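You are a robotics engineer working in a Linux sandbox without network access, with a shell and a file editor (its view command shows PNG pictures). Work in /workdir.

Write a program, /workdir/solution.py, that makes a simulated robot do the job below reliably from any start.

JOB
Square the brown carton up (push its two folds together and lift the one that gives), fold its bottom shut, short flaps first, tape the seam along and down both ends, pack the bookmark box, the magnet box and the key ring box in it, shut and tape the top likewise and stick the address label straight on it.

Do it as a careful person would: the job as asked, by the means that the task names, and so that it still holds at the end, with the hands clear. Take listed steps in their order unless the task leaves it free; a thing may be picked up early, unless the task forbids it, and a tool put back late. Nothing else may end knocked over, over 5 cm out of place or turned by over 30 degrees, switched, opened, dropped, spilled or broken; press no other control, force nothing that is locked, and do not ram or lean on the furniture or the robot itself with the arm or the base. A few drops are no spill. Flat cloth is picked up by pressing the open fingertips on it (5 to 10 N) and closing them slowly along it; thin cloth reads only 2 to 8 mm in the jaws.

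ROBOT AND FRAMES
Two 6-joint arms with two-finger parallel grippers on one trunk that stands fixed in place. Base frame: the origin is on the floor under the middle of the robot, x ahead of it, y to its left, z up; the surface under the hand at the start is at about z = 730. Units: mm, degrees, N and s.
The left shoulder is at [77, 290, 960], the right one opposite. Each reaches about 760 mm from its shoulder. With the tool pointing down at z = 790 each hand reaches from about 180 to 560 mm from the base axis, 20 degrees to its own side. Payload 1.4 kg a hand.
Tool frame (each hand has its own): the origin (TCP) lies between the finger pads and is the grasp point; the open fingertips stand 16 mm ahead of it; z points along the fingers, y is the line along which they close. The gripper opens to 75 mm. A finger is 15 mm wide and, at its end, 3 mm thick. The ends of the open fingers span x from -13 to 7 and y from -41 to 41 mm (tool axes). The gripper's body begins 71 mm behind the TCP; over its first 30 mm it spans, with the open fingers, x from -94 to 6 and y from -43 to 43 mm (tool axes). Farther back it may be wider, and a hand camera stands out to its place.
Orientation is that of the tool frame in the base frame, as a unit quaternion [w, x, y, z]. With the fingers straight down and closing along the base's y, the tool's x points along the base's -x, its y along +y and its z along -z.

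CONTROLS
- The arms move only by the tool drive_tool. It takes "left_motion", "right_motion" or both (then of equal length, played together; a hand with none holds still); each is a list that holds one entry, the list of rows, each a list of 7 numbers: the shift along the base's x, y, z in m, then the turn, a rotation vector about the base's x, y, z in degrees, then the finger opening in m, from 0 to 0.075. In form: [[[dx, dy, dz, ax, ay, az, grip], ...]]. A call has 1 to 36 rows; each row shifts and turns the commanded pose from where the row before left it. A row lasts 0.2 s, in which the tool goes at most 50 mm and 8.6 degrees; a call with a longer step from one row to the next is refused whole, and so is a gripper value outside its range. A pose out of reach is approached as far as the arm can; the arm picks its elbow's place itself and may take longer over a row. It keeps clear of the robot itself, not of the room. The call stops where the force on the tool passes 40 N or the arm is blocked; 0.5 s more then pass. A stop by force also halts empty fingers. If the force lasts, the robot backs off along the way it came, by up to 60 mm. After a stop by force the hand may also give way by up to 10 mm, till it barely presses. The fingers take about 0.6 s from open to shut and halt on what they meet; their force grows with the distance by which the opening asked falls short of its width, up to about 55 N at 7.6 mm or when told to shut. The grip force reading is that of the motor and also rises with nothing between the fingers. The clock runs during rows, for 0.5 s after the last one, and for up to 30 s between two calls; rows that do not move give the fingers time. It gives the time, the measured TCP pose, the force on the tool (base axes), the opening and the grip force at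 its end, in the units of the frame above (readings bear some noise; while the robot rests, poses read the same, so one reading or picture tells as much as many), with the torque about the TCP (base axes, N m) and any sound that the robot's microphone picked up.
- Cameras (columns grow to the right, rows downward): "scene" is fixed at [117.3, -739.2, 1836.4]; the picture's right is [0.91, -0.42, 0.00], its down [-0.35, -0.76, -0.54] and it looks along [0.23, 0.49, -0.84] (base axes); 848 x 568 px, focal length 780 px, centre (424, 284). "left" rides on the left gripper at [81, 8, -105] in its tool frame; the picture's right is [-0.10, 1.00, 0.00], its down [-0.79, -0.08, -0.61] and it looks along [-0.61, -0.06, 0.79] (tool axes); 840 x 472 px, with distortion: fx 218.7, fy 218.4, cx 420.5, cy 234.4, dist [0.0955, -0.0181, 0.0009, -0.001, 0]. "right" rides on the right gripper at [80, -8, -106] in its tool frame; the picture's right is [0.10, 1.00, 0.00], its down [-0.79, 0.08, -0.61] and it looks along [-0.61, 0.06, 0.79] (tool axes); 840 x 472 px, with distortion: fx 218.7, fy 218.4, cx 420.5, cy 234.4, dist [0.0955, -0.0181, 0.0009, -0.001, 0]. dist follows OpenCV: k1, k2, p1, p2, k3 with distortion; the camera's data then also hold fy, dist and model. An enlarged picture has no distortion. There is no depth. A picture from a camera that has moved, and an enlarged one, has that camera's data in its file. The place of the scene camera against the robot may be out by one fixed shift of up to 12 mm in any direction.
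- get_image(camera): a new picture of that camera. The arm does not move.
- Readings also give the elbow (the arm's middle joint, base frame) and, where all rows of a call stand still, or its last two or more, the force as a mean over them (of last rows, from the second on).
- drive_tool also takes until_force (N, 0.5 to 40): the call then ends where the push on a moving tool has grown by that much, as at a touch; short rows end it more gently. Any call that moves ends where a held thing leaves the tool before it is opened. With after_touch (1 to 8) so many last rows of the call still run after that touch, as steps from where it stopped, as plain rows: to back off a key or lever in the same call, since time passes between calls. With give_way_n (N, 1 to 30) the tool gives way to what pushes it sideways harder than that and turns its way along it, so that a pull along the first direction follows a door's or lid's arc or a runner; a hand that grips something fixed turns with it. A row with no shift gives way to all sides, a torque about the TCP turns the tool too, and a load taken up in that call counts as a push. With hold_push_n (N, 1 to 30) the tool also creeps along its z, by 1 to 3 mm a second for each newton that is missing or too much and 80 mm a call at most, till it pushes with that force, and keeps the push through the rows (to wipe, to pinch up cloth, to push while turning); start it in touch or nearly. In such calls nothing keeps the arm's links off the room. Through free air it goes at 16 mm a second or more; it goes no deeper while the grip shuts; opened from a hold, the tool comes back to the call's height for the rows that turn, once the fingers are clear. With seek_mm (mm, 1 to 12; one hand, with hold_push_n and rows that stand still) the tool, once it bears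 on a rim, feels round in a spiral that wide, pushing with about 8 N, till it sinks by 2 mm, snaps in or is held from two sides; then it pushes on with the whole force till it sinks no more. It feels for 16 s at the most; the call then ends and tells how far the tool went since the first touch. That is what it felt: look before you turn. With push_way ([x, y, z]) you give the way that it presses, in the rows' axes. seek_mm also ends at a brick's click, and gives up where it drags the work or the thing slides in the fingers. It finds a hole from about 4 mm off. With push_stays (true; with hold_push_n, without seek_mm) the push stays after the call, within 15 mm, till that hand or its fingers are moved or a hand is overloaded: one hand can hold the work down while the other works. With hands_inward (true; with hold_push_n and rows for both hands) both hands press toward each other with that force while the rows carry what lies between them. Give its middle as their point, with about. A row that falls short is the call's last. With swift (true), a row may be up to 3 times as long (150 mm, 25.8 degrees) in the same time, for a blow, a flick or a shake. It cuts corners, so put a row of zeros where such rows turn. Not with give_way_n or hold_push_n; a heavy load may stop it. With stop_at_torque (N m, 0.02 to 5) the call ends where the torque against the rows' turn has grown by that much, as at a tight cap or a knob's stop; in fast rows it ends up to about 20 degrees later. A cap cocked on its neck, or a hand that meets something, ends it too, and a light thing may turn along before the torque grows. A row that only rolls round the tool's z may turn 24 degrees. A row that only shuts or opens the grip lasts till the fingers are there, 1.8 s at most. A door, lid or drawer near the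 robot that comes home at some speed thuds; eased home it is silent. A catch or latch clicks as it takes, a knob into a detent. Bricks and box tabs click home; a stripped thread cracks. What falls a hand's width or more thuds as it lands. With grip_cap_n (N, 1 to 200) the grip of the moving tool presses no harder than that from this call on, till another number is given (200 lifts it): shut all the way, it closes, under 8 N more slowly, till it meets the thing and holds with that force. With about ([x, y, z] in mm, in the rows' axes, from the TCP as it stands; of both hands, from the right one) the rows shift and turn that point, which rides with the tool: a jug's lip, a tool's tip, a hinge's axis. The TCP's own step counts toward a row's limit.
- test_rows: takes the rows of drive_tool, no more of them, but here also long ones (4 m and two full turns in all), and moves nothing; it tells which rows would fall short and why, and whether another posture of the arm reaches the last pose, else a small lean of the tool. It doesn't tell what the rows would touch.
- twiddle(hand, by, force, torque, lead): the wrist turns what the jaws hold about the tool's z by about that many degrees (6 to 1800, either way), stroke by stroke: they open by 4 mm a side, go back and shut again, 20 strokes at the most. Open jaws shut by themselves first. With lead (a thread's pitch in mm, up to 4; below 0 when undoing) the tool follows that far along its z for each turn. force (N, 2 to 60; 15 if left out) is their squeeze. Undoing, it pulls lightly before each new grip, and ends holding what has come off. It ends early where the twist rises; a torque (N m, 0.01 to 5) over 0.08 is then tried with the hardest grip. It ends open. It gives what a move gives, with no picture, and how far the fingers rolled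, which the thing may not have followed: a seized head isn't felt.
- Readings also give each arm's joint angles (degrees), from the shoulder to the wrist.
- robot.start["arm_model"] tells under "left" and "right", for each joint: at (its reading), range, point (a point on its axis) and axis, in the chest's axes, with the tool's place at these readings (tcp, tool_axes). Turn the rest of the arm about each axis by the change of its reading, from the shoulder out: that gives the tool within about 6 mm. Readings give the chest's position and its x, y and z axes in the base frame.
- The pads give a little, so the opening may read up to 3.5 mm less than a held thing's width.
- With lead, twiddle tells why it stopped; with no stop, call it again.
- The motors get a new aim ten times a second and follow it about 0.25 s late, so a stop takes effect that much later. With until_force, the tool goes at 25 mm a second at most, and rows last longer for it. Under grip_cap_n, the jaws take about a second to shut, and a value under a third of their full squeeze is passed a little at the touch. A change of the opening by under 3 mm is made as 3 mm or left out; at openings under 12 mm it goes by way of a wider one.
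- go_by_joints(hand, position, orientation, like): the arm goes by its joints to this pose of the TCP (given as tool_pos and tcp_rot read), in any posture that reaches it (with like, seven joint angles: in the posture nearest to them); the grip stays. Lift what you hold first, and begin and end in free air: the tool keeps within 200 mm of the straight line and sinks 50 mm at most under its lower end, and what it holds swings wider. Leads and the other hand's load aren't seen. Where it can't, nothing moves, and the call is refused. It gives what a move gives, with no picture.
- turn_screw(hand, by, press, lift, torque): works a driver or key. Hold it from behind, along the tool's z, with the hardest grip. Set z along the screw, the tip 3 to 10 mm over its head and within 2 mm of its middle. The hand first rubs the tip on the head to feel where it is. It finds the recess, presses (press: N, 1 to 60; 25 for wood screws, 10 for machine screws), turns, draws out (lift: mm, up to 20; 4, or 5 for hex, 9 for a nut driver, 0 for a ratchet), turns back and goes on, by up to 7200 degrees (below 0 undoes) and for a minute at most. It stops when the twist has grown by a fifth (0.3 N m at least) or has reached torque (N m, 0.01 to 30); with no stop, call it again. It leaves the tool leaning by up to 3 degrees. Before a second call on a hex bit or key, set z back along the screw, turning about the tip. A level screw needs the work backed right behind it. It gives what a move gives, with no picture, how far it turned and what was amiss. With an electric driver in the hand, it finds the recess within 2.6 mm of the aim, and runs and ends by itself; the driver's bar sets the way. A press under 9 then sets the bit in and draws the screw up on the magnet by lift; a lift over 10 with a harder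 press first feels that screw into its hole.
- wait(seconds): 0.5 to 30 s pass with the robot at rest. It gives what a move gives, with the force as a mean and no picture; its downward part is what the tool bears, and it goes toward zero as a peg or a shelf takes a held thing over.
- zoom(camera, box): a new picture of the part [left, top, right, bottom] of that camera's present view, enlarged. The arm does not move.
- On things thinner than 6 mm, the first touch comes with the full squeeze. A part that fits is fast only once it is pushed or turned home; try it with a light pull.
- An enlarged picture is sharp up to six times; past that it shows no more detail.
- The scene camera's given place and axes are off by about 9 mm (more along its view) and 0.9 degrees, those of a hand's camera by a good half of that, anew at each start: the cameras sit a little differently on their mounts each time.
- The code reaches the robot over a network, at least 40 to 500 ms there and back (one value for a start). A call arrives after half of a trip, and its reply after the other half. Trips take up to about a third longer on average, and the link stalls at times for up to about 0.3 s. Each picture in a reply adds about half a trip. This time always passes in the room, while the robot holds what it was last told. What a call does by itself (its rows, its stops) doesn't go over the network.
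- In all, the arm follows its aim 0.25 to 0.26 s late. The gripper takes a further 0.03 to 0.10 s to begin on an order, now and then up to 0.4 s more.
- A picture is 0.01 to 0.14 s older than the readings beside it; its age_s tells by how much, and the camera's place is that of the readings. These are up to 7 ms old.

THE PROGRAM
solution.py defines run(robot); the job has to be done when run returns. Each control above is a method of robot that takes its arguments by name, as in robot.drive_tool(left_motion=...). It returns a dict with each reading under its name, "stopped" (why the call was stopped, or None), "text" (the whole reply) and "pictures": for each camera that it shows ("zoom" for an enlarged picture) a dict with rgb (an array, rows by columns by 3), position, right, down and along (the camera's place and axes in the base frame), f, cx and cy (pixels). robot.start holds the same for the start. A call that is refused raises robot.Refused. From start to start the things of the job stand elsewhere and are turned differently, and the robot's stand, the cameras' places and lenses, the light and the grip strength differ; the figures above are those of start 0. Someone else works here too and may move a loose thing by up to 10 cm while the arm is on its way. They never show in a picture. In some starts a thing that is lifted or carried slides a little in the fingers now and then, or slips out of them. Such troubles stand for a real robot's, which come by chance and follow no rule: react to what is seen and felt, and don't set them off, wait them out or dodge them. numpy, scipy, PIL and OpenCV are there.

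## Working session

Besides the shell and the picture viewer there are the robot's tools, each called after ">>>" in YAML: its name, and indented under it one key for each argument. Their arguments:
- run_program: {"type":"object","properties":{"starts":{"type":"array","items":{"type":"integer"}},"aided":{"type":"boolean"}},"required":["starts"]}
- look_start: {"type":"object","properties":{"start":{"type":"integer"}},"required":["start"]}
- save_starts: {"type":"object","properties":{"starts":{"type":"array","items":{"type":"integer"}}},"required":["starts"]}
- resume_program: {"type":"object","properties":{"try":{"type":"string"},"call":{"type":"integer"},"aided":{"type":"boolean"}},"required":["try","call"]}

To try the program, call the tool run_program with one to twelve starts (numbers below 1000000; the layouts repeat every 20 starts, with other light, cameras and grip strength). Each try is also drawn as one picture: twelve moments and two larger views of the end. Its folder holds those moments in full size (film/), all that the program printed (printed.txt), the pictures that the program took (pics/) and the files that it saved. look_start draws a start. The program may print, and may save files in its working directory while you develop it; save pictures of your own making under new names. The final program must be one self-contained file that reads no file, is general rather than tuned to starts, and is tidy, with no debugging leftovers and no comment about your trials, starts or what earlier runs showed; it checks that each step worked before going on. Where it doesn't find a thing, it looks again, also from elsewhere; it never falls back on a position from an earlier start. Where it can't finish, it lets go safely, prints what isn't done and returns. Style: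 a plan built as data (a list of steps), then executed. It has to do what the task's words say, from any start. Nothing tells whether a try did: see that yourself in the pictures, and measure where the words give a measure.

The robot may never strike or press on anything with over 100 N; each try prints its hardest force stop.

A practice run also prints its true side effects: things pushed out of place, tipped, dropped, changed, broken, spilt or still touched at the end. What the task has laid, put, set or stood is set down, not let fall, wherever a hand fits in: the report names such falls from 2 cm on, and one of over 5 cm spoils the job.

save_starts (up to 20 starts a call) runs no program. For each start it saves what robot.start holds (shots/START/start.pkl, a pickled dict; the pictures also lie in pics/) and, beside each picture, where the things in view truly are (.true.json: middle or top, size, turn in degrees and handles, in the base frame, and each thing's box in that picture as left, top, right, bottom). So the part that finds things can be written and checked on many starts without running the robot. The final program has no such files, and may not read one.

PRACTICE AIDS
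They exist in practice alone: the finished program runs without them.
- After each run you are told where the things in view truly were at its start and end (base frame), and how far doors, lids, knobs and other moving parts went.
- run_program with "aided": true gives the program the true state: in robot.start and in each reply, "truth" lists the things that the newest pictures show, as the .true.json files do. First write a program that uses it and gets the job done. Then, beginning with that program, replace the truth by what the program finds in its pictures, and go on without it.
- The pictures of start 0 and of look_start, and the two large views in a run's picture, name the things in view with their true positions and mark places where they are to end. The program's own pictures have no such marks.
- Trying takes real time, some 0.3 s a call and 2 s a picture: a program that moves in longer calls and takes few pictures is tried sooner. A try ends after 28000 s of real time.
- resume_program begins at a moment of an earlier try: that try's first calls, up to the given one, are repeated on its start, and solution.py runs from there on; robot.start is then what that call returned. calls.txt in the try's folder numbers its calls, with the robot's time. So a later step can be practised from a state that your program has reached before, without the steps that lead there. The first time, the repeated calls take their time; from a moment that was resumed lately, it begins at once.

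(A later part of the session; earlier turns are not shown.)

```bash
cd /workdir/dev; python3 - <<'E'
from ed import sub
sub('i','''def carry(job, target, peak=None):''','''def flap_pinch(carton, side, tilt, along, toward):
    """The open hand round a flap's upper edge."""
    frame = carton.rotation @ carton.flap_frame(side)[1]
    return Aim(carton.on_flap(side, None, 58, along * carton.wall(side)[3]), frame @ leaning(toward, tilt), 60.0)


def flap_hold(job, sides, stages):
    """By which hand and which of these flaps the carton is best led through some stages, and the margin."""
    def score(option, floor):
        hand, *hold = option
        moments = [{hand: flap_pinch(stage, *hold), "at": stage} for stage in (job.carton, *stages)]
        moments += [{hand: flap_pinch(stage, *hold).up(60)} for stage in (job.carton, stages[-1])]
        return job.rig.ease(moments, [CARTON], floor)

    holds = nearest_first((30, 15, 45, 0, 60), (0, 0.4, -0.4, 0.75, -0.75), (90, -90))
    return best(((hand, side, *hold) for hold in holds for side in sides for hand in HANDS), score, 14)


def lead_by_flap(job, option, stages):
    """Pinches a flap with one hand, and leads the carton through the stages that are given for it as it then stands."""
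    rig, (hand, *hold) = job.rig, option
    job.park(OTHER[hand])
    job.approach(CARTON, {hand: flap_pinch(job.carton, *hold).up(60)}, SIDES)
    rig.move({hand: flap_pinch(job.carton, *hold).up(52)})
    rig.settle(hand)
    rig.move({hand: flap_pinch(job.carton, *hold)}, speed=15)
    rig.grip([hand], 0.0)
    if rig[hand].gap() < 1.5:
        raise Trouble("the flap is not between the fingers")
    way = stages(job.carton)
    rig.move(*({hand: flap_pinch(stage, *hold).gripping(0.0)} for stage in way), speed=12, turn=4)
    job.carton = way[-1]
    rig.grip([hand], 60.0)
    rig.move({hand: rig[hand].aim.up(60)}, loose=True)
    job.find(CARTON, hand, SIDES, {"x": 21, "y": 21, "yaw": 12})


def spread(side, carton):
    return [carton.folded(**{side: angle}) for angle in (-9, -18, -9, -4)]


def spread_longs(job):
    """Bends the long flaps outward. Where one leans in, the short flaps jam on its ends."""
    for side in ("far", "near"):
        option, margin = flap_hold(job, [side], spread(side, job.carton))
        if margin > 0:
            lead_by_flap(job, option, partial(spread, side))


def carry(job, target, peak=None):''')
sub('i','''    bring_in_reach(job, folding_place(job), short_moments)
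''','''    bring_in_reach(job, folding_place(job), short_moments)
    if LEFT in job.carton.creased and min(map(job.carton.flap, HANDS)) < 25:
        spread_longs(job)
''')
sub('i','''    rig.move(*(short_push(carton, angle, 3) for angle in (10, 22, 35)), speed=8, loose=True)
    job.carton = carton.folded(left=35, right=35)
    if not job.glance(CARTON, HANDS, ["shear", *SIDES]) or abs(job.carton.shear - 90) > 12:
        rig.move(short_push(carton, 0, 40), short_push(carton, 0, 40, 45), loose=True)
        job.carton = carton
        raise Trouble("the carton gives way instead of its flaps")
''','''    jammed = rig.move(*(short_push(carton, angle, 3) for angle in (10, 22, 35)), speed=8, touch=22, loose=True)
    job.carton = carton.folded(left=35, right=35)
    if jammed or not job.glance(CARTON, HANDS, ["shear", *SIDES]) or abs(job.carton.shear - 90) > 12:
        rig.move(short_push(carton, 0, 40), short_push(carton, 0, 40, 45), loose=True)
        job.carton = carton
        raise Trouble("the short flaps jam" if jammed else "the carton gives way instead of its flaps")
''')
sub('k','''    """Steers a carton that has strayed toward a target, until the hands can do these moments of work on it."""
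    for _ in range(4):
        if job.rig.ease(moments(job.carton), [CARTON]) > -3:
            return
        steer(job, between(job.carton, job.carton.placed(target.centre, target.yaw),
                           1 + int(abs(wrap(target.yaw - job.carton.yaw)) / 35))[0])
''','''    """Steers or draws a carton that has strayed toward a target, until the hands can do these moments of work on it."""
    def stages(carton):
        steps = between(carton, carton.placed(target.centre, target.yaw), 1 + int(abs(wrap(target.yaw - carton.yaw)) / 35))
        return between(carton, steps[0], 3)

    for _ in range(4):
        if job.rig.ease(moments(job.carton), [CARTON]) > -3:
            return
        way = stages(job.carton)
        option, drawing = flap_hold(job, [side for side in (*HANDS, "far", "near") if job.carton.flap(side) < 10], way)
        if min(margin for _, margin in steering_tools(job, way[-1]).values()) < min(drawing, 10):
            lead_by_flap(job, option, lambda carton: between(carton, way[-1], 3))
        else:
            steer(job, way[-1])
''')
sub('f','''        self.fold_force = 17''','''        self.slack = 0  # by how much more than usual two sightings may differ, where they keep differing
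        self.fold_force = 17''')
sub('f','''        before = self.things[name]
        try:''','''        before, leeway = self.things[name], leeway + self.slack
        try:''')
sub('z','''    tries, last_trouble = TRIES, None
''','''    tries, last_trouble, job.slack = TRIES, None, 0
''')
sub('z','''            print(f"About to {step.words}: {news}.")
''','''            print(f"About to {step.words}: {news}.")
            job.slack += 2
''')
E
sed -i 's/might_be=\[\], crease_rise/slack=0, might_be=[], crease_rise/' hook.py
python3 - <<'E'
from ed import sub
sub('k','''    def stages(carton):
        steps = between(carton, carton.placed(target.centre, target.yaw), 1 + int(abs(wrap(target.yaw - carton.yaw)) / 35))
        return between(carton, steps[0], 3)

    for _ in range(4):
        if job.rig.ease(moments(job.carton), [CARTON]) > -3:
            return
        way = stages(job.carton)
        option, drawing = flap_hold(job, [side for side in (*HANDS, "far", "near") if job.carton.flap(side) < 10], way)
        if min(margin for _, margin in steering_tools(job, way[-1]).values()) < min(drawing, 10):
            lead_by_flap(job, option, lambda carton: between(carton, way[-1], 3))
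        else:
            steer(job, way[-1])
''','''    for _ in range(4):
        carton = job.carton
        if job.rig.ease(moments(carton), [CARTON]) > -3:
            return
        place = between(carton, carton.placed(target.centre, target.yaw), 1 + int(abs(wrap(target.yaw - carton.yaw)) / 35))[0]
        stages = partial(between, b=place, count=3)
        option, drawing = flap_hold(job, [side for side in (*HANDS, "far", "near") if carton.flap(side) < 10], stages(carton))
        if min(margin for _, margin in steering_tools(job, place).values()) < min(drawing, 10):
            lead_by_flap(job, option, stages)
        else:
            steer(job, place)
''')
E
./bld final; cat > q10.py <<'E'
from dry3 import *
mod._log=open(os.devnull,'w')
import time
L=[]
_l,_s=mod.lead_by_flap,mod.steer
def l(job,o,st): L.append('T'+o[0][0]+o[1][0]+str(round(min(m for _,m in steering_tools(job,st(job.carton)[-1]).values())))); return _l(job,o,st)
def s(job,t): L.append('S'+str(round(min(m for _,m in steering_tools(job,t).values())))); return _s(job,t)
mod.lead_by_flap,mod.steer=l,s
for r in ('118_start602','118_start606','112_start501','112_start504'):
  o=[]
  for x,y,yaw in ((290,-200,67),(270,-190,45),(340,-250,75),(300,-150,88),(520,-250,15),(380,-330,-40),(300,-250,-70)):
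    job=upgrade(obj(r,'state16')); m=job.rig.robot=Mock(job); job.carton=job.carton.placed(vec(x,y,0),yaw); L.clear()
    if job.space(job.carton,CARTON,overhang=90)<0: o.append('-'); continue
    t=time.time()
    try: bring_before(job); o.append(f'{m.calls}c {time.time()-t:.0f}s '+' '.join(L))
    except Trouble as e: o.append(str(e)[:50]+' '.join(L))
  print(r,o)
  for st in ('state06','state17'):
    job=upgrade(obj(r,st)); m=job.rig.robot=Mock(job)
    print([flap_hold(job,[s_],spread(s_,job.carton)) for s_ in ('far','near')]); job.carton=job.carton.creasing(*HANDS); fold_shorts(job)
E
timeout 550 python3 q10.py
```

```text
118_start602 ['-', '-', '28c 1s S17 Trr-6', '25c 1s Trr6 Tll-3', '16c 0s Trr-216', '16c 0s Trr-206', '16c 0s Trf-26']
[(('right', 'far', 45, 0, 90), np.float64(3.3265666098933764)), (('left', 'near', 30, 0, 90), np.float64(15.000415206987299))]
[(('right', 'far', 30, 0, 90), 14.840713618585653), (('left', 'near', 30, 0, 90), np.float64(15.404896675680725))]
118_start606 ['-', '-', '24c 0s Trr-10 Trr-20', '25c 1s Trr8 Tll1', '-', '16c 0s Trr-209', '16c 0s Trf-35']
[(('left', 'far', 30, 0.4, -90), 15.84428871014103), (('left', 'near', 30, 0, 90), np.float64(14.933885503344968))]
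[(('left', 'far', 45, 0.4, -90), np.float64(16.575099639428267)), (('left', 'near', 30, 0, 90), np.float64(15.404919321318864))]
112_start501 ['-', '-', '24c 1s Trr-10 Trr-18', '24c 1s Trr8 Trr-4', '-', '-', '16c 0s Trf-30']
[(('right', 'far', 45, -0.4, 90), np.float64(16.57509963942818)), (('left', 'near', 30, 0, 90), np.float64(15.404644454998447))]
[(('right', 'far', 45, -0.4, 90), np.float64(13.945099412585918)), (('left', 'near', 30, 0, 90), np.float64(15.4052310768487))]
112_start504 ['-', '-', '28c 1s S18 Trr-11', '28c 1s S14 Tll-3', '-', '16c 0s Trr-207', '16c 0s Trr-26']
[(('left', 'far', 45, 0.4, -90), np.float64(16.57509963942815)), (('left', 'near', 30, 0, 90), np.float64(15.405122035070562))]
[(('right', 'far', 45, -0.4, 90), np.float64(16.57509963942818)), (('left', 'near', 30, 0, 90), np.float64(15.405096829099193))]
```

```bash
cd /workdir/dev; cat > p602.py <<'E'

def PATCH(job):
    rig = job.rig; rig.take_reading(rig.robot.start)
    for h in HANDS:
        rig[h].sent = rig[h].read_pose(); rig[h].trim = np.zeros(6); rig[h].aim = rig[h].here().gripping(75.0)
    job.carton = job.carton.placed(vec(300, -200, 0), 60)
    job.find(CARTON, RIGHT, afresh=True)
def bent_before(job):
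    bring_before(job)
    if not globals().get('BENT'):
        st = lambda c: [c.folded(near=a) for a in (10, 22, 10, 6)]
        lead_by_flap(job, flap_hold(job, ['near'], st(job.carton))[0], st); globals()['BENT'] = 1
        job.carton = job.carton.folded(near=0)
PLAN[16] = Step(PLAN[16].words, bent_before)
E
./bld from=118_start602:13 stop=20 p602.py; sed -n 405,416p ../runs/117_start602/calls.txt
```

```text
resume 118_start602 427
405 746.3 s drive_tool
406 748.4 s drive_tool
407 748.6 s get_image
408 748.9 s get_image
409 750.7 s drive_tool
410 752.5 s wait
411 755.4 s drive_tool
412 758.3 s drive_tool
413 763.4 s drive_tool
414 767.0 s drive_tool
415 767.1 s get_image
416 771.1 s drive_tool
```

>>> resume_program:
  try: "117_start602"
  call: 414
  aided: true

```text
start 602: the program ran to its end; ended at 1437 s after 379 calls; force stops 0; side effects: none; picture: runs/119_start602/film.png
truly, at the start (base frame, mm): brown carton middle [471.0, -127.0, 732.0], turned -101.0 degrees; bookmark box middle [405.0, 201.0, 742.0], turned -27.0 degrees; brown carton inside top [427.0, -119.0, 813.0], turned -101.0 degrees; magnet box middle [498.0, 89.0, 746.0], turned 7.0 degrees; key ring box middle [310.0, 8.0, 744.0], turned -177.0 degrees; address label middle [671.0, 44.0, 805.0], turned -61.0 degrees; brown carton back bottom flap middle [352.0, -267.0, 741.0], turned to 0.0 degrees (shut 90.0, open 0.0); brown carton right bottom flap middle [350.0, -298.0, 735.0], turned to -0.0 degrees (shut 90.0, open 0.0); brown carton back wall middle [441.0, -284.0, 741.0], turned to 178.0 degrees (shut 90.0, open 0.0); brown carton front bottom flap middle [381.0, -110.0, 732.0], turned to 0.0 degrees (shut 90.0, open 0.0); brown carton left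 bottom flap middle [391.0, -81.0, 738.0], turned to 0.0 degrees (shut 90.0, open 0.0); brown carton right wall middle [436.0, -314.0, 735.0], turned to 2.0 degrees (shut 90.0, open 0.0); brown carton left wall middle [477.0, -97.0, 738.0], turned to 2.0 degrees (shut 90.0, open 0.0); brown carton back top flap middle [531.0, -301.0, 741.0], turned to 0.0 degrees (shut 90.0, open 0.0); brown carton right top flap middle [522.0, -330.0, 735.0], turned to -0.0 degrees (shut 90.0, open 0.0); brown carton front top flap middle [561.0, -144.0, 732.0], turned to 0.0 degrees (shut 90.0, open 0.0)
truly, at the end (base frame, mm): brown carton middle [476.0, -23.0, 782.0], turned -38.0 degrees; address label middle [671.0, 44.0, 805.0], turned -61.0 degrees; brown carton right wall middle [517.0, -158.0, 782.0], turned to 87.7 degrees (shut 90.0, open 0.0); brown carton right top flap middle [484.0, -135.0, 829.0], turned to 90.0 degrees (shut 90.0, open 0.0); brown carton back top flap middle [406.0, -124.0, 833.0], turned to 90.2 degrees (shut 90.0, open 0.0); brown carton front top flap middle [452.0, -56.0, 833.0], turned to 90.3 degrees (shut 90.0, open 0.0); brown carton back wall middle [381.0, -157.0, 782.0], turned to 92.3 degrees (shut 90.0, open 0.0); brown carton back bottom flap middle [406.0, -124.0, 732.0], turned to 90.0 degrees (shut 90.0, open 0.0); leaflet middle [773.0, -367.0, 863.0], turned -86.0 degrees; brown carton left top flap middle [374.0, -45.0, 829.0], turned to 90.0 degrees (shut 90.0, open 0.0); brown carton left wall middle [340.0, -22.0, 782.0], turned to 87.7 degrees (shut 90.0, open 0.0); label feeder middle [694.0, 57.0, 767.0], turned -61.0 degrees; teal tape gun middle [462.0, -604.0, 759.0], turned 35.0 degrees
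truly, parts that move: brown carton back bottom flap turns from 90 (shut) to 0 (open) degrees: 0 at the start, -9.9 to 90.3 on the way, 90 at the end; brown carton right bottom flap turns from 90 (shut) to 0 (open) degrees: -0 at the start, -0.2 to 136.8 on the way, 89.7 at the end; brown carton back wall turns from 90 (shut) to 0 (open) degrees: 178 at the start, 49.2 to 178 on the way, 92.3 at the end; brown carton front bottom flap turns from 90 (shut) to 0 (open) degrees: 0 at the start, -1.5 to 90.3 on the way, 90 at the end; brown carton left bottom flap turns from 90 (shut) to 0 (open) degrees: 0 at the start, -0.4 to 136.3 on the way, 89.7 at the end; brown carton right wall turns from 90 (shut) to 0 (open) degrees: 2 at the start, 2 to 130.8 on the way, 87.7 at the end; brown carton left wall turns from 90 (shut) to 0 (open) degrees: 2 at the start, 2 to 130.8 on the way, 87.7 at the end; brown carton back top flap turns from 90 (shut) to 0 (open) degrees: 0 at the start, -7 to 90.3 on the way, 90.2 at the end
```

```bash
cd /workdir/dev; ./S 119 | cut -c1-220; W=190 ./T 119_start602 13 | head -42; W=190 ./T 119_start602 16 | tail -12;  W=190 ./T 119_start602 17; W=190 ./T 119_start602 18 | head -20
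```

```text
119_start602: last step 20 done cpu 29 rej 4
    About to pack the magnet box: the magnet box has moved.
    Trying to pack the magnet box: something stopped the magnet box on its way into the carton.
    Trying to fold the top's short flaps: the short flaps jam.
== 13 pack the bookmark box
  see carton p2 m0.92/1280 [311,-218,783] y51 err[0,2,1]~2 sh92 fl[2,-3,2,-2] 
#5 lead_by_flap/m R[404,-287,926] F[-1,0,0] g60 
#8 lead_by_flap/m R[401,-285,873] F[0,0,1] g60 
#9 lead_by_flap/g R[402,-285,873] F[0,0,-1] g3 c[311,-220,782] w88 b:90,90,90,90
#10 lead_by_flap/m R[431,-305,872] F[-1,-1,2] g3 c[324,-228,782] w88 b:90,90,90,90
#11 lead_by_flap/g R[432,-305,872] F[-1,-1,-1] g60 c[324,-227,782] w88 b:90,90,90,90
#12 lead_by_flap/m R[434,-305,930] F[0,0,-2] g60 c[392,-198,782] w88 b:90,90,90,90
  see carton p3 m0.90/1968 [391,-203,783] y15 err[-2,-4,1]~1 sh92 fl[-2,0,1,0] 
  see carton p5 m0.91/2336 [391,-200,783] y15 err[-1,-2,1]~1 sh94 fl[1,0,0,-1] 
#21 carry/m L[361,-93,876] F[1,-1,1] g75 R[415,-309,872] F[-2,-1,0] g75 
#22 carry/g L[360,-92,874] F[-1,2,0] g3 R[417,-309,873] F[0,1,0] g3 c[393,-198,783] w88 b:90,90,90,90
#23 carry/m L[369,-92,881] F[1,2,-1] g3 R[424,-308,880] F[-3,-1,-1] g3 c[402,-196,790] w88 b:90,90,90,90
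#24 carry/m L[368,-91,874] F[1,0,-1] g3 R[423,-307,873] F[-1,0,0] g3 c[402,-195,784] w88 b:90,90,90,90
#25 carry/g L[369,-93,874] F[0,-1,-1] g69 R[425,-308,873] F[0,0,1] g70 c[402,-195,782] w88 b:90,90,90,90
#26 carry/m L[346,-101,930] F[1,-1,0] g75 R[404,-316,931] F[2,0,0] g75 
  see carton p7 m0.91/2304 [399,-195,783] y14 err[-2,0,1]~3 sh93 fl[0,0,0,-1] 
  see bookmark p8 m0.93/480 [405,198,742] y-27 err[0,-3,0] -0.1 
#32 pick_box/m L[400,201,768] F[-1,1,2] g60 
#33 pick_box/m L[400,201,736] F[-1,1,0] g60 
#34 pick_box/g L[400,200,735] F[0,1,2] g41 
#35 lift_off/m L[401,200,788] F[1,0,-1] g41 
#36 move_box/t L[377,87,787] F[0,0,0] g41 
#37 move_box/t L[347,-2,791] F[0,0,-2] g41 
#38 set_down/m L[346,-2,750] F[-2,2,0] g41 
#39 set_down/m L[345,-2,742] F[-1,0,1] g41 
#40 set_down/m L[346,-2,737] F[0,0,-1] g41 
#41 set_down/g L[346,-1,735] F[-2,1,0] g60 
#42 set_down/m L[345,-1,811] F[0,-1,-1] g60 
#43 move_box/g L[347,-2,813] F[0,0,0] g75 
  see bookmark p9 m0.93/480 [350,0,742] y20 err[-1,-2,0] 0.1 
  see bookmark p10 m1.00/324 [352,-1,742] y20 err[1,-3,0] -0.3 
#49 pick_box/m R[374,6,767] F[-1,0,1] g60 
#50 pick_box/m R[374,5,735] F[1,0,0] g60 
#52 pick_box/g R[374,7,734] F[0,0,1] g41 
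#53 lift_off/m R[374,6,786] F[0,1,-1] g41 
  see carton p11 m0.95/896 [399,-201,783] y15 err[-3,-6,1]~1 sh93 fl[0,2,-2,-1] 
  load bookmark p12 shift[-1.1, 0.6, 0.1] turn[0.0, -0.3, -0.2] err[-1, -1, -1] -0.5
#58 lower_into_carton/m R[380,-185,938] F[0,1,-1] g41 
#61 lower_into_carton/m R[365,-190,783] F[0,0,-1] g41 c[402,-196,782] w88 b:90,90,90,90
#63 lower_into_carton/m R[362,-188,744] F[0,-1,0] g41 c[400,-196,782] w88 b:90,90,90,90
#64 lower_into_carton/g R[363,-188,743] F[0,1,0] g51 c[394,-198,782] w88 b:90,90,90,90
#191 carry/g L[379,32,873] F[-1,0,-1] g70 R[375,-190,873] F[-2,-2,0] g70 c[372,-75,782] w88 b:90,90,90,90
#192 carry/m L[355,27,932] F[1,-1,1] g75 R[354,-190,932] F[1,1,-1] g75 
  see carton p36 m0.84/2240 [370,-74,783] y-1 err[-2,2,1]~3 sh92 fl[-2,2,2,-3] 
  see carton p37 m0.80/1312 [376,-81,783] y-1 err[4,-6,1]~1 sh92 fl[0,2,2,0] 
#198 lead_by_flap/m L[296,-84,928] F[-2,2,0] g60 
#199 lead_by_flap/m L[295,-83,877] F[0,-1,1] g60 
#200 lead_by_flap/g L[294,-83,877] F[-2,1,2] g3 c[374,-76,782] w88 b:90,90,90,90
#201 lead_by_flap/m L[297,-83,877] F[1,-4,5] g3 c[374,-76,782] w88 b:90,90,90,90
#202 lead_by_flap/g L[297,-83,875] F[1,-1,0] g60 c[374,-76,782] w88 b:90,90,90,90
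#203 lead_by_flap/m L[298,-84,937] F[-2,2,0] g60 
  see carton p38 m0.82/1792 [378,-74,783] y-2 err[4,3,1]~4 sh92 fl[2,2,2,-3] 
== 16 done call 632 cpu 3
== 17 fold the top's short flaps
  see carton p40 m0.83/2400 [373,-79,783] y-0 err[0,-3,1]~1 sh93 fl[-2,2,2,1] 
#213 fold_shorts/m L[377,53,891] F[0,2,2] g0 R[382,-212,890] F[-2,-1,0] g0 c[374,-76,782] w88 t:2,2,1,5
#214 fold_shorts/m L[377,54,889] F[-1,2,0] g0 R[380,-212,888] F[1,-1,0] g0  >>  8: the force on the tool changed by as much as was asked
#215 fold_shorts/m L[378,69,932] F[0,0,0] g0 R[382,-228,932] F[0,0,-1] g0 c[374,-76,782] w88 t:2,1,1,5
PRINT Trying to fold the top's short flaps: the short flaps jam.
#216 free_hands:3651 
#217 back_off/m L[360,74,1027] F[0,1,-2] g25 
#218 back_off/m R[366,-234,1027] F[-1,0,-2] g25 
  see carton p41 m0.78/1792 [380,-81,783] y3 err[6,-5,1]~6 sh89 fl[2,1,2,4] 
  see carton p42 m0.86/1216 [372,-85,783] y-0 err[-2,-7,1]~3 sh89 fl[2,-2,2,2] 
#227 lead_by_flap/m L[452,-51,931] F[-2,2,-1] g60 
#230 lead_by_flap/m L[452,-52,881] F[0,0,1] g60 
#231 lead_by_flap/g L[453,-53,879] F[1,0,3] g3 c[373,-76,782] w88 t:2,1,2,5
#232 lead_by_flap/m L[460,-52,879] F[2,-2,2] g3 c[376,-75,782] w88 t:2,1,-3,5
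#233 lead_by_flap/g L[459,-51,878] F[2,-1,0] g60 c[376,-75,782] w88 t:1,1,-1,5
#234 lead_by_flap/m L[459,-52,937] F[-1,0,-1] g60 
  see carton p43 m0.92/1792 [383,-86,783] y1 err[8,-10,1]~2 sh89 fl[1,-6,2,6] 
  see carton p44 m0.86/1232 [382,-85,783] y-2 err[7,-8,1]~4 sh89 fl[1,-6,2,0] 
#239 lead_by_flap/m L[302,-86,928] F[0,0,0] g60 
#241 lead_by_flap/m L[301,-88,879] F[0,-1,0] g60 
#242 lead_by_flap/g L[299,-87,878] F[-1,2,0] g3 c[380,-76,782] w88 t:1,1,-1,2
#243 lead_by_flap/m L[295,-87,877] F[-1,2,0] g3 c[379,-76,782] w88 t:1,1,-1,-3
#244 lead_by_flap/g L[297,-89,878] F[0,0,0] g60 c[379,-76,782] w88 t:1,1,-1,-2
#245 lead_by_flap/m L[297,-88,935] F[1,-1,-1] g60 
  see carton p45 m0.86/1840 [387,-90,783] y-1 err[8,-12,1]~3 sh89 fl[2,-6,-5,8] 
  see carton p47 m0.79/2512 [378,-80,783] y-1 err[-1,-4,1]~1 sh93 fl[-6,-1,-2,3] 
#255 fold_shorts/m L[386,53,892] F[-2,1,0] g0 R[384,-212,890] F[-1,0,0] g0 c[379,-76,782] w88 t:2,2,-1,-2
#256 fold_shorts/m L[388,18,879] F[-1,5,2] g0 R[384,-173,880] F[0,-4,3] g0 c[378,-76,782] w88 t:24,27,-1,-2
  see carton p49 m0.77/2800 [378,-77,783] y-2 err[-1,-1,1]~1 sh93 fl[-2,31,-2,28] 
#259 fold_shorts/m L[393,-17,790] F[-1,-1,2] g0 R[386,-146,785] F[-1,2,2] g0 c[378,-76,782] w88 t:132,137,-1,-2
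#260 fold_shorts/m L[391,-23,929] F[-1,0,0] g0 R[381,-137,929] F[0,-1,-1] g0 c[378,-76,782] w88 t:68,71,-1,-2
  see carton p51 m0.82/3952 [378,-78,783] y-1 err[-1,-2,1]~0 sh93 fl[-4,68,-2,70] 
== 17 done call 689 cpu 7
== 18 fold the top's long flaps
  see carton p52 m0.96/1232 [377,-80,783] y-2 err[-2,-3,1]~1 sh93 fl[-3,66,-2,69] 
#266 pinch_long/m L[465,46,903] F[0,0,0] g50 
#269 pinch_long/m L[465,-3,886] F[-1,0,1] g50 
#270 pinch_long/g L[465,-4,885] F[0,0,0] g3 c[378,-76,782] w88 t:68,71,-3,-2
#271 draw_by_far_flap/m L[420,20,886] F[2,1,0] g3 c[360,-106,782] w88 t:68,71,-2,-2
#272 cover_shorts/t R[394,-138,950] F[0,0,0] g75 c[434,-92,784] w88 t:68,71,-2,-2
  see carton p54 m0.70/2512 [433,-94,783] y51 err[-1,-1,-1]~3 sh91 fl[-3,66,-2,74] 
#275 cover_shorts/m R[406,-123,885] F[-1,-1,0] g75 c[434,-91,784] w88 t:68,71,-2,-2
  see carton p55 m0.79/1408 [434,-96,783] y53 err[0,-4,-1]~2 sh91 fl[-3,64,-2,76] 
#277 cover_shorts/m R[410,-122,866] F[-2,-1,0] g75 c[433,-91,784] w88 t:68,71,-2,-2
#279 cover_shorts/m R[411,-121,826] F[0,0,3] g75 c[433,-91,784] w88 t:95,95,-2,-2
#280 cover_shorts/m L[397,-6,876] F[2,1,3] g3 c[432,-89,783] w88 t:94,94,38,-2
#281 bend_far/m L[388,-16,861] F[1,1,2] g3 R[516,-115,874] F[1,0,0] g0 c[431,-90,784] w88 t:89,86,59,-2
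#282 bend_far/m R[516,-118,860] F[1,0,6] g0 c[429,-92,782] w88 t:89,87,60,-2
#283 bend_far/g L[388,-19,860] F[-1,-1,0] g22 
#284 bend_far/m L[344,2,875] F[0,0,-1] g42 
#285 press_far/m R[511,-122,830] F[-1,-1,13] g0 d[-7,-12,-15] c[429,-92,782] w88 t:90,90,90,-2
  see carton p56 m0.82/1136 [434,-95,783] y54 err[4,-3,1]~2 sh91 fl[89,100,-1,89] 
#288 pinch_long/m L[285,-89,909] F[-1,1,0] g50 
```

```bash
cd /workdir/dev; for r in 119_start602 118_start606; do W=190 ./T $r 14 | grep -B9 -A1 "PRINT.*something"; W=190 ./T $r 14 | tail -11; done; grep -l "something stopped" ../runs/11[0-5]*/log.txt | head -20;  grep -h -B7 "something stopped" ../runs/11[0-5]*/log.txt | grep -v "^#.*lower_into_carton:[0-9]*/s" | cut -c1-150 | grep "load\|>>\|PRINT"
```

```text
#96 pick_box/m R[325,1,785] F[-1,0,0] g75 
#98 pick_box/m R[327,0,744] F[0,0,1] g75 
#99 pick_box/g R[328,0,743] F[1,0,0] g54 
#100 lift_off/m R[327,-1,796] F[0,0,-2] g54 
  see carton p20 m0.88/1008 [393,-199,783] y15 err[-1,-2,1]~1 sh93 fl[1,2,-3,-4] 
  load magnet p21 shift[5.0, 0.5, 8.6] turn[0.3, 12.3, -0.2] err[0, -3, -1] -3.8
#105 lower_into_carton/m R[415,-217,961] F[-2,-1,-3] g54 
#107 lower_into_carton/m R[420,-209,839] F[1,1,1] g54 c[394,-197,782] w88 b:90,90,90,90 t:-3,-2,1,-1 >>  27: the force on the tool changed by as much as was asked
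#108 lower_into_carton/m R[413,-214,949] F[0,-1,-2] g54 c[394,-197,782] w88 b:90,90,90,90
PRINT Trying to pack the magnet box: something stopped the magnet box on its way into the carton.
#109 free_hands:3651 
#127 pick_box/g R[325,2,743] F[1,1,1] g54 
#128 lift_off/m R[324,1,796] F[1,0,-2] g54 
  see carton p24 m0.92/960 [393,-200,783] y15 err[-1,-3,1]~1 sh93 fl[-1,2,-1,-4] 
  load magnet p25 shift[1.0, 0.5, -0.7] turn[0.0, 0.0, -0.1] err[0, -5, -1] -0.7
#133 lower_into_carton/m R[415,-218,955] F[1,0,-1] g54 
#135 lower_into_carton/m R[434,-214,794] F[0,-1,-1] g54 
#138 lower_into_carton/m R[437,-214,758] F[-1,0,0] g54 
#139 lower_into_carton/g R[439,-213,758] F[1,-1,1] g64 
#140 lower_into_carton/m R[419,-218,945] F[0,-1,0] g64 
  see magnet p26 m0.90/624 [445,-232,754] y-74 err[-1,-4,1] -0.4 
== 14 done call 568 cpu 6
#496 pick_box/m R[328,1,785] F[-1,-1,2] g75 
#498 pick_box/m R[328,1,743] F[0,-1,1] g75 
#499 pick_box/g R[329,1,743] F[0,0,0] g54 
#500 lift_off/m R[328,1,795] F[2,1,-2] g54 
  see carton p95 m0.84/1136 [389,-204,783] y5 err[-3,1,1]~2 sh94 fl[-2,2,2,-5] 
  load magnet p96 shift[0.6, 0.5, 1.5] turn[-0.0, 2.4, -0.3] err[-1, -1, -1] -1.2
#505 lower_into_carton/m R[412,-226,956] F[1,1,-1] g54 
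#507 lower_into_carton/m R[422,-216,807] F[1,0,0] g54 c[393,-202,782] w88 b:90,90,90,90 t:0,0,1,-1 >>  33: the force on the tool changed by as much as was asked
#508 lower_into_carton/m R[406,-218,945] F[1,0,-2] g54 c[393,-202,782] w88 b:90,90,90,90
PRINT Trying to pack the magnet box: something stopped the magnet box on its way into the carton.
#509 free_hands:3593 
#526 pick_box/g R[324,1,743] F[0,0,1] g55 
#527 lift_off/m R[325,1,795] F[1,1,-2] g55 
  see carton p99 m0.86/1152 [388,-201,783] y7 err[-5,0,1]~4 sh92 fl[-3,2,2,-6] 
  load magnet p100 shift[1.1, 0.5, 1.8] turn[-0.0, 2.9, -0.7] err[0, -1, -2] -0.6
#532 lower_into_carton/m R[409,-220,956] F[0,0,-2] g54 
#535 lower_into_carton/m R[428,-220,798] F[-1,-1,0] g54 
#536 lower_into_carton/m R[429,-220,762] F[-1,1,2] g54 c[394,-199,782] w88 b:90,90,90,90
#537 lower_into_carton/g R[430,-221,761] F[0,-1,0] g64 
#538 lower_into_carton/m R[410,-222,947] F[0,0,0] g64 
  see magnet p101 m0.85/624 [434,-238,756] y-83 err[-1,1,3] 0.5 
== 14 done call 539 cpu 4
../runs/110_start405/log.txt
../runs/112_start415/log.txt
../runs/113_start538/log.txt
../runs/115_start540/log.txt
  load bookmark p87 shift[1.0, -0.2, 2.5] turn[-0.0, -4.0, 0.7] err[0, 4, -2] 0.8
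#444 lower_into_carton:3237/m R[346,-174,824] F[-2,-1,0] g41 c[380,-199,782] w88 b:90,90,90,90 t:-1,0,1,-1 >> stopped in row 26 (right hand): the forc
PRINT Trying to pack the bookmark box: something stopped the bookmark box on its way into the carton.
  load magnet p123 shift[-0.1, 0.6, 1.4] turn[-0.0, 3.6, -0.1] err[0, -4, -1] -2.0
#604 lower_into_carton:3258/m R[426,-198,811] F[2,0,-1] g54 c[392,-188,782] w88 b:90,90,90,90 t:0,0,1,0 >> stopped in row 32 (right hand): the force o
PRINT Trying to pack the magnet box: something stopped the magnet box on its way into the carton.
  load bookmark p112 shift[7.4, -0.3, -3.0] turn[-0.1, -2.2, -0.6] err[0, -7, 0] -0.8
#616 lower_into_carton:3297/m R[358,-163,822] F[-1,0,0] g23 c[400,-190,782] w89 b:90,90,90,90 t:-1,1,1,0 >> stopped in row 30 (right hand): the force 
PRINT Trying to pack the bookmark box: something stopped the bookmark box on its way into the carton.
  load key p128 shift[2.1, -0.1, 1.7] turn[0.0, 5.4, 0.1] err[-1, 0, 1] 1.0
#724 lower_into_carton:3297/m R[426,-166,814] F[1,1,0] g51  >> stopped in row 31 (right hand): the force on the tool changed by as much as was asked
PRINT Trying to pack the key ring box: something stopped the key ring box on its way into the carton.
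  load bookmark p80 shift[1.2, 0.3, 1.6] turn[-0.0, -3.2, 0.4] err[0, 2, -1] -0.2
#421 lower_into_carton:3308/m R[371,-176,823] F[-2,0,-1] g41 c[400,-203,782] w88 b:90,90,90,90 t:-1,0,1,1 >> stopped in row 27 (right hand): the force
PRINT Trying to pack the bookmark box: something stopped the bookmark box on its way into the carton.
  load magnet p90 shift[0.1, 0.4, 1.9] turn[0.0, 4.4, 0.1] err[1, -1, -1] -1.5
#485 lower_into_carton:3308/m R[422,-205,812] F[0,0,-2] g54 c[392,-200,782] w88 b:90,90,90,90 t:-1,0,1,1 >> stopped in row 32 (right hand): the force 
PRINT Trying to pack the magnet box: something stopped the magnet box on its way into the carton.
  load magnet p94 shift[-1.1, 0.5, 0.9] turn[0.0, 3.9, 0.3] err[1, 0, 0] -1.2
#514 lower_into_carton:3308/m R[424,-203,810] F[1,0,-2] g54 c[392,-193,782] w88 b:90,90,90,90 t:-1,0,1,1 >> stopped in row 32 (right hand): the force 
PRINT Trying to pack the magnet box: something stopped the magnet box on its way into the carton.
```

```bash
cd /workdir/fin; grep -n '"x": 21' *.py | cut -c1-150; grep -n "^NEARBY" *.py
```

```text
e_find.py:198:    fits = [locate(box, views, others, {"x": 21, "y": 21, "yaw": 90})
e_find.py:218:        fits.append(locate(flat, views, others, {"x": 21, "y": 21, "yaw": 18}))
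f_job.py:282:    plate = locate(Plate(vec(0, 0, 0), np.eye(3)), views, [], {"x": 21}, ["z"])
h_open.py:117:    if not job.glance(CARTON, HANDS, spans={"x": 21, "y": 21}):
h_open.py:312:    job.find(CARTON, RIGHT, SIDES, {"x": 21, "y": 21, "yaw": 12, **spans})
i_fold.py:81:    job.find(CARTON, hand, SIDES, {"x": 21, "y": 21, "yaw": 12})
j_tape.py:124:    if not job.accept(CARTON, locate(carton, views, job.screens(CARTON), {"x": 21, "y": 21, "yaw": 12}, ["shear"])):
k_turn.py:52:    if not job.glance(CARTON, HANDS, spans={"x": 21, "y": 21, "yaw": 12}):
k_turn.py:192:    job.find(CARTON, LEFT, SIDES, {"x": 21, "y": 21, "yaw": 12})
e_find.py:188:NEARBY = {"x": 7, "y": 7, "yaw": 6}
```

```bash
cd /workdir/fin; sed -i 's/{"x": 21, "y": 21, "yaw": 12}/ROUGHLY/; s/{"x": 21, "y": 21, "yaw": 12, \*\*spans}/{**ROUGHLY, **spans}/' h_open.py i_fold.py j_tape.py k_turn.py
sed -i 's/^NEARBY = {"x": 7, "y": 7, "yaw": 6}/NEARBY, ROUGHLY = {"x": 7, "y": 7, "yaw": 6}, {"x": 21, "y": 21, "yaw": 12}/' e_find.py
sed -i 's/# where it lies against something, the fingers may touch that too/# the fingers may touch what it lies against/' g_clear.py
grep -n ROUGHLY *.py | cut -c1-140; cd ../dev; ./bld final; awk 'length>130{print FILENAME": "FNR": "length}' ../solution.py; A=1 ./D 1 25 2>&1 | tr '\n' ';'; ./bld final; cp ../solution.py ../w/solution_120.py; md5sum ../solution.py; tail -3 ../solution.py
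```

```text
e_find.py:188:NEARBY, ROUGHLY = {"x": 7, "y": 7, "yaw": 6}, {"x": 21, "y": 21, "yaw": 12}
h_open.py:312:    job.find(CARTON, RIGHT, SIDES, {**ROUGHLY, **spans})
i_fold.py:81:    job.find(CARTON, hand, SIDES, ROUGHLY)
j_tape.py:124:    if not job.accept(CARTON, locate(carton, views, job.screens(CARTON), ROUGHLY, ["shear"])):
k_turn.py:52:    if not job.glance(CARTON, HANDS, spans=ROUGHLY):
k_turn.py:192:    job.find(CARTON, LEFT, SIDES, ROUGHLY)
0 ok 472c 102p 14s;1 ok 477c 106p 38s;2 ok 482c 106p 15s;3 ok 483c 104p 28s;4 ok 475c 100p 16s;5 ok 471c 102p 34s;6 ok 486c 104p 28s;7 ok 463c 98p 16s;8 ok 471c 102p 15s;9 ok 491c 108p 31s;10 ok 463c 98p 15s;11 ok 472c 102p 17s;12 ok 471c 102p 16s;13 ok 475c 100p 14s;14 ok 484c 104p 16s;15 ok 457c 100p 27s;16 ok 484c 104p 15s [1l feeder 1 lift_off];17 ok 494c 108p 15s;18 ok 501c 112p 35s;19 ok 449c 96p 15s;7d95d4ff924107367e69c3e310e94cf1  ../solution.py
            print("Not done: " + "; ".join(step.words for step in PLAN[number:]) + ".")
            return
    print("The carton is packed, taped shut and labelled.")
```

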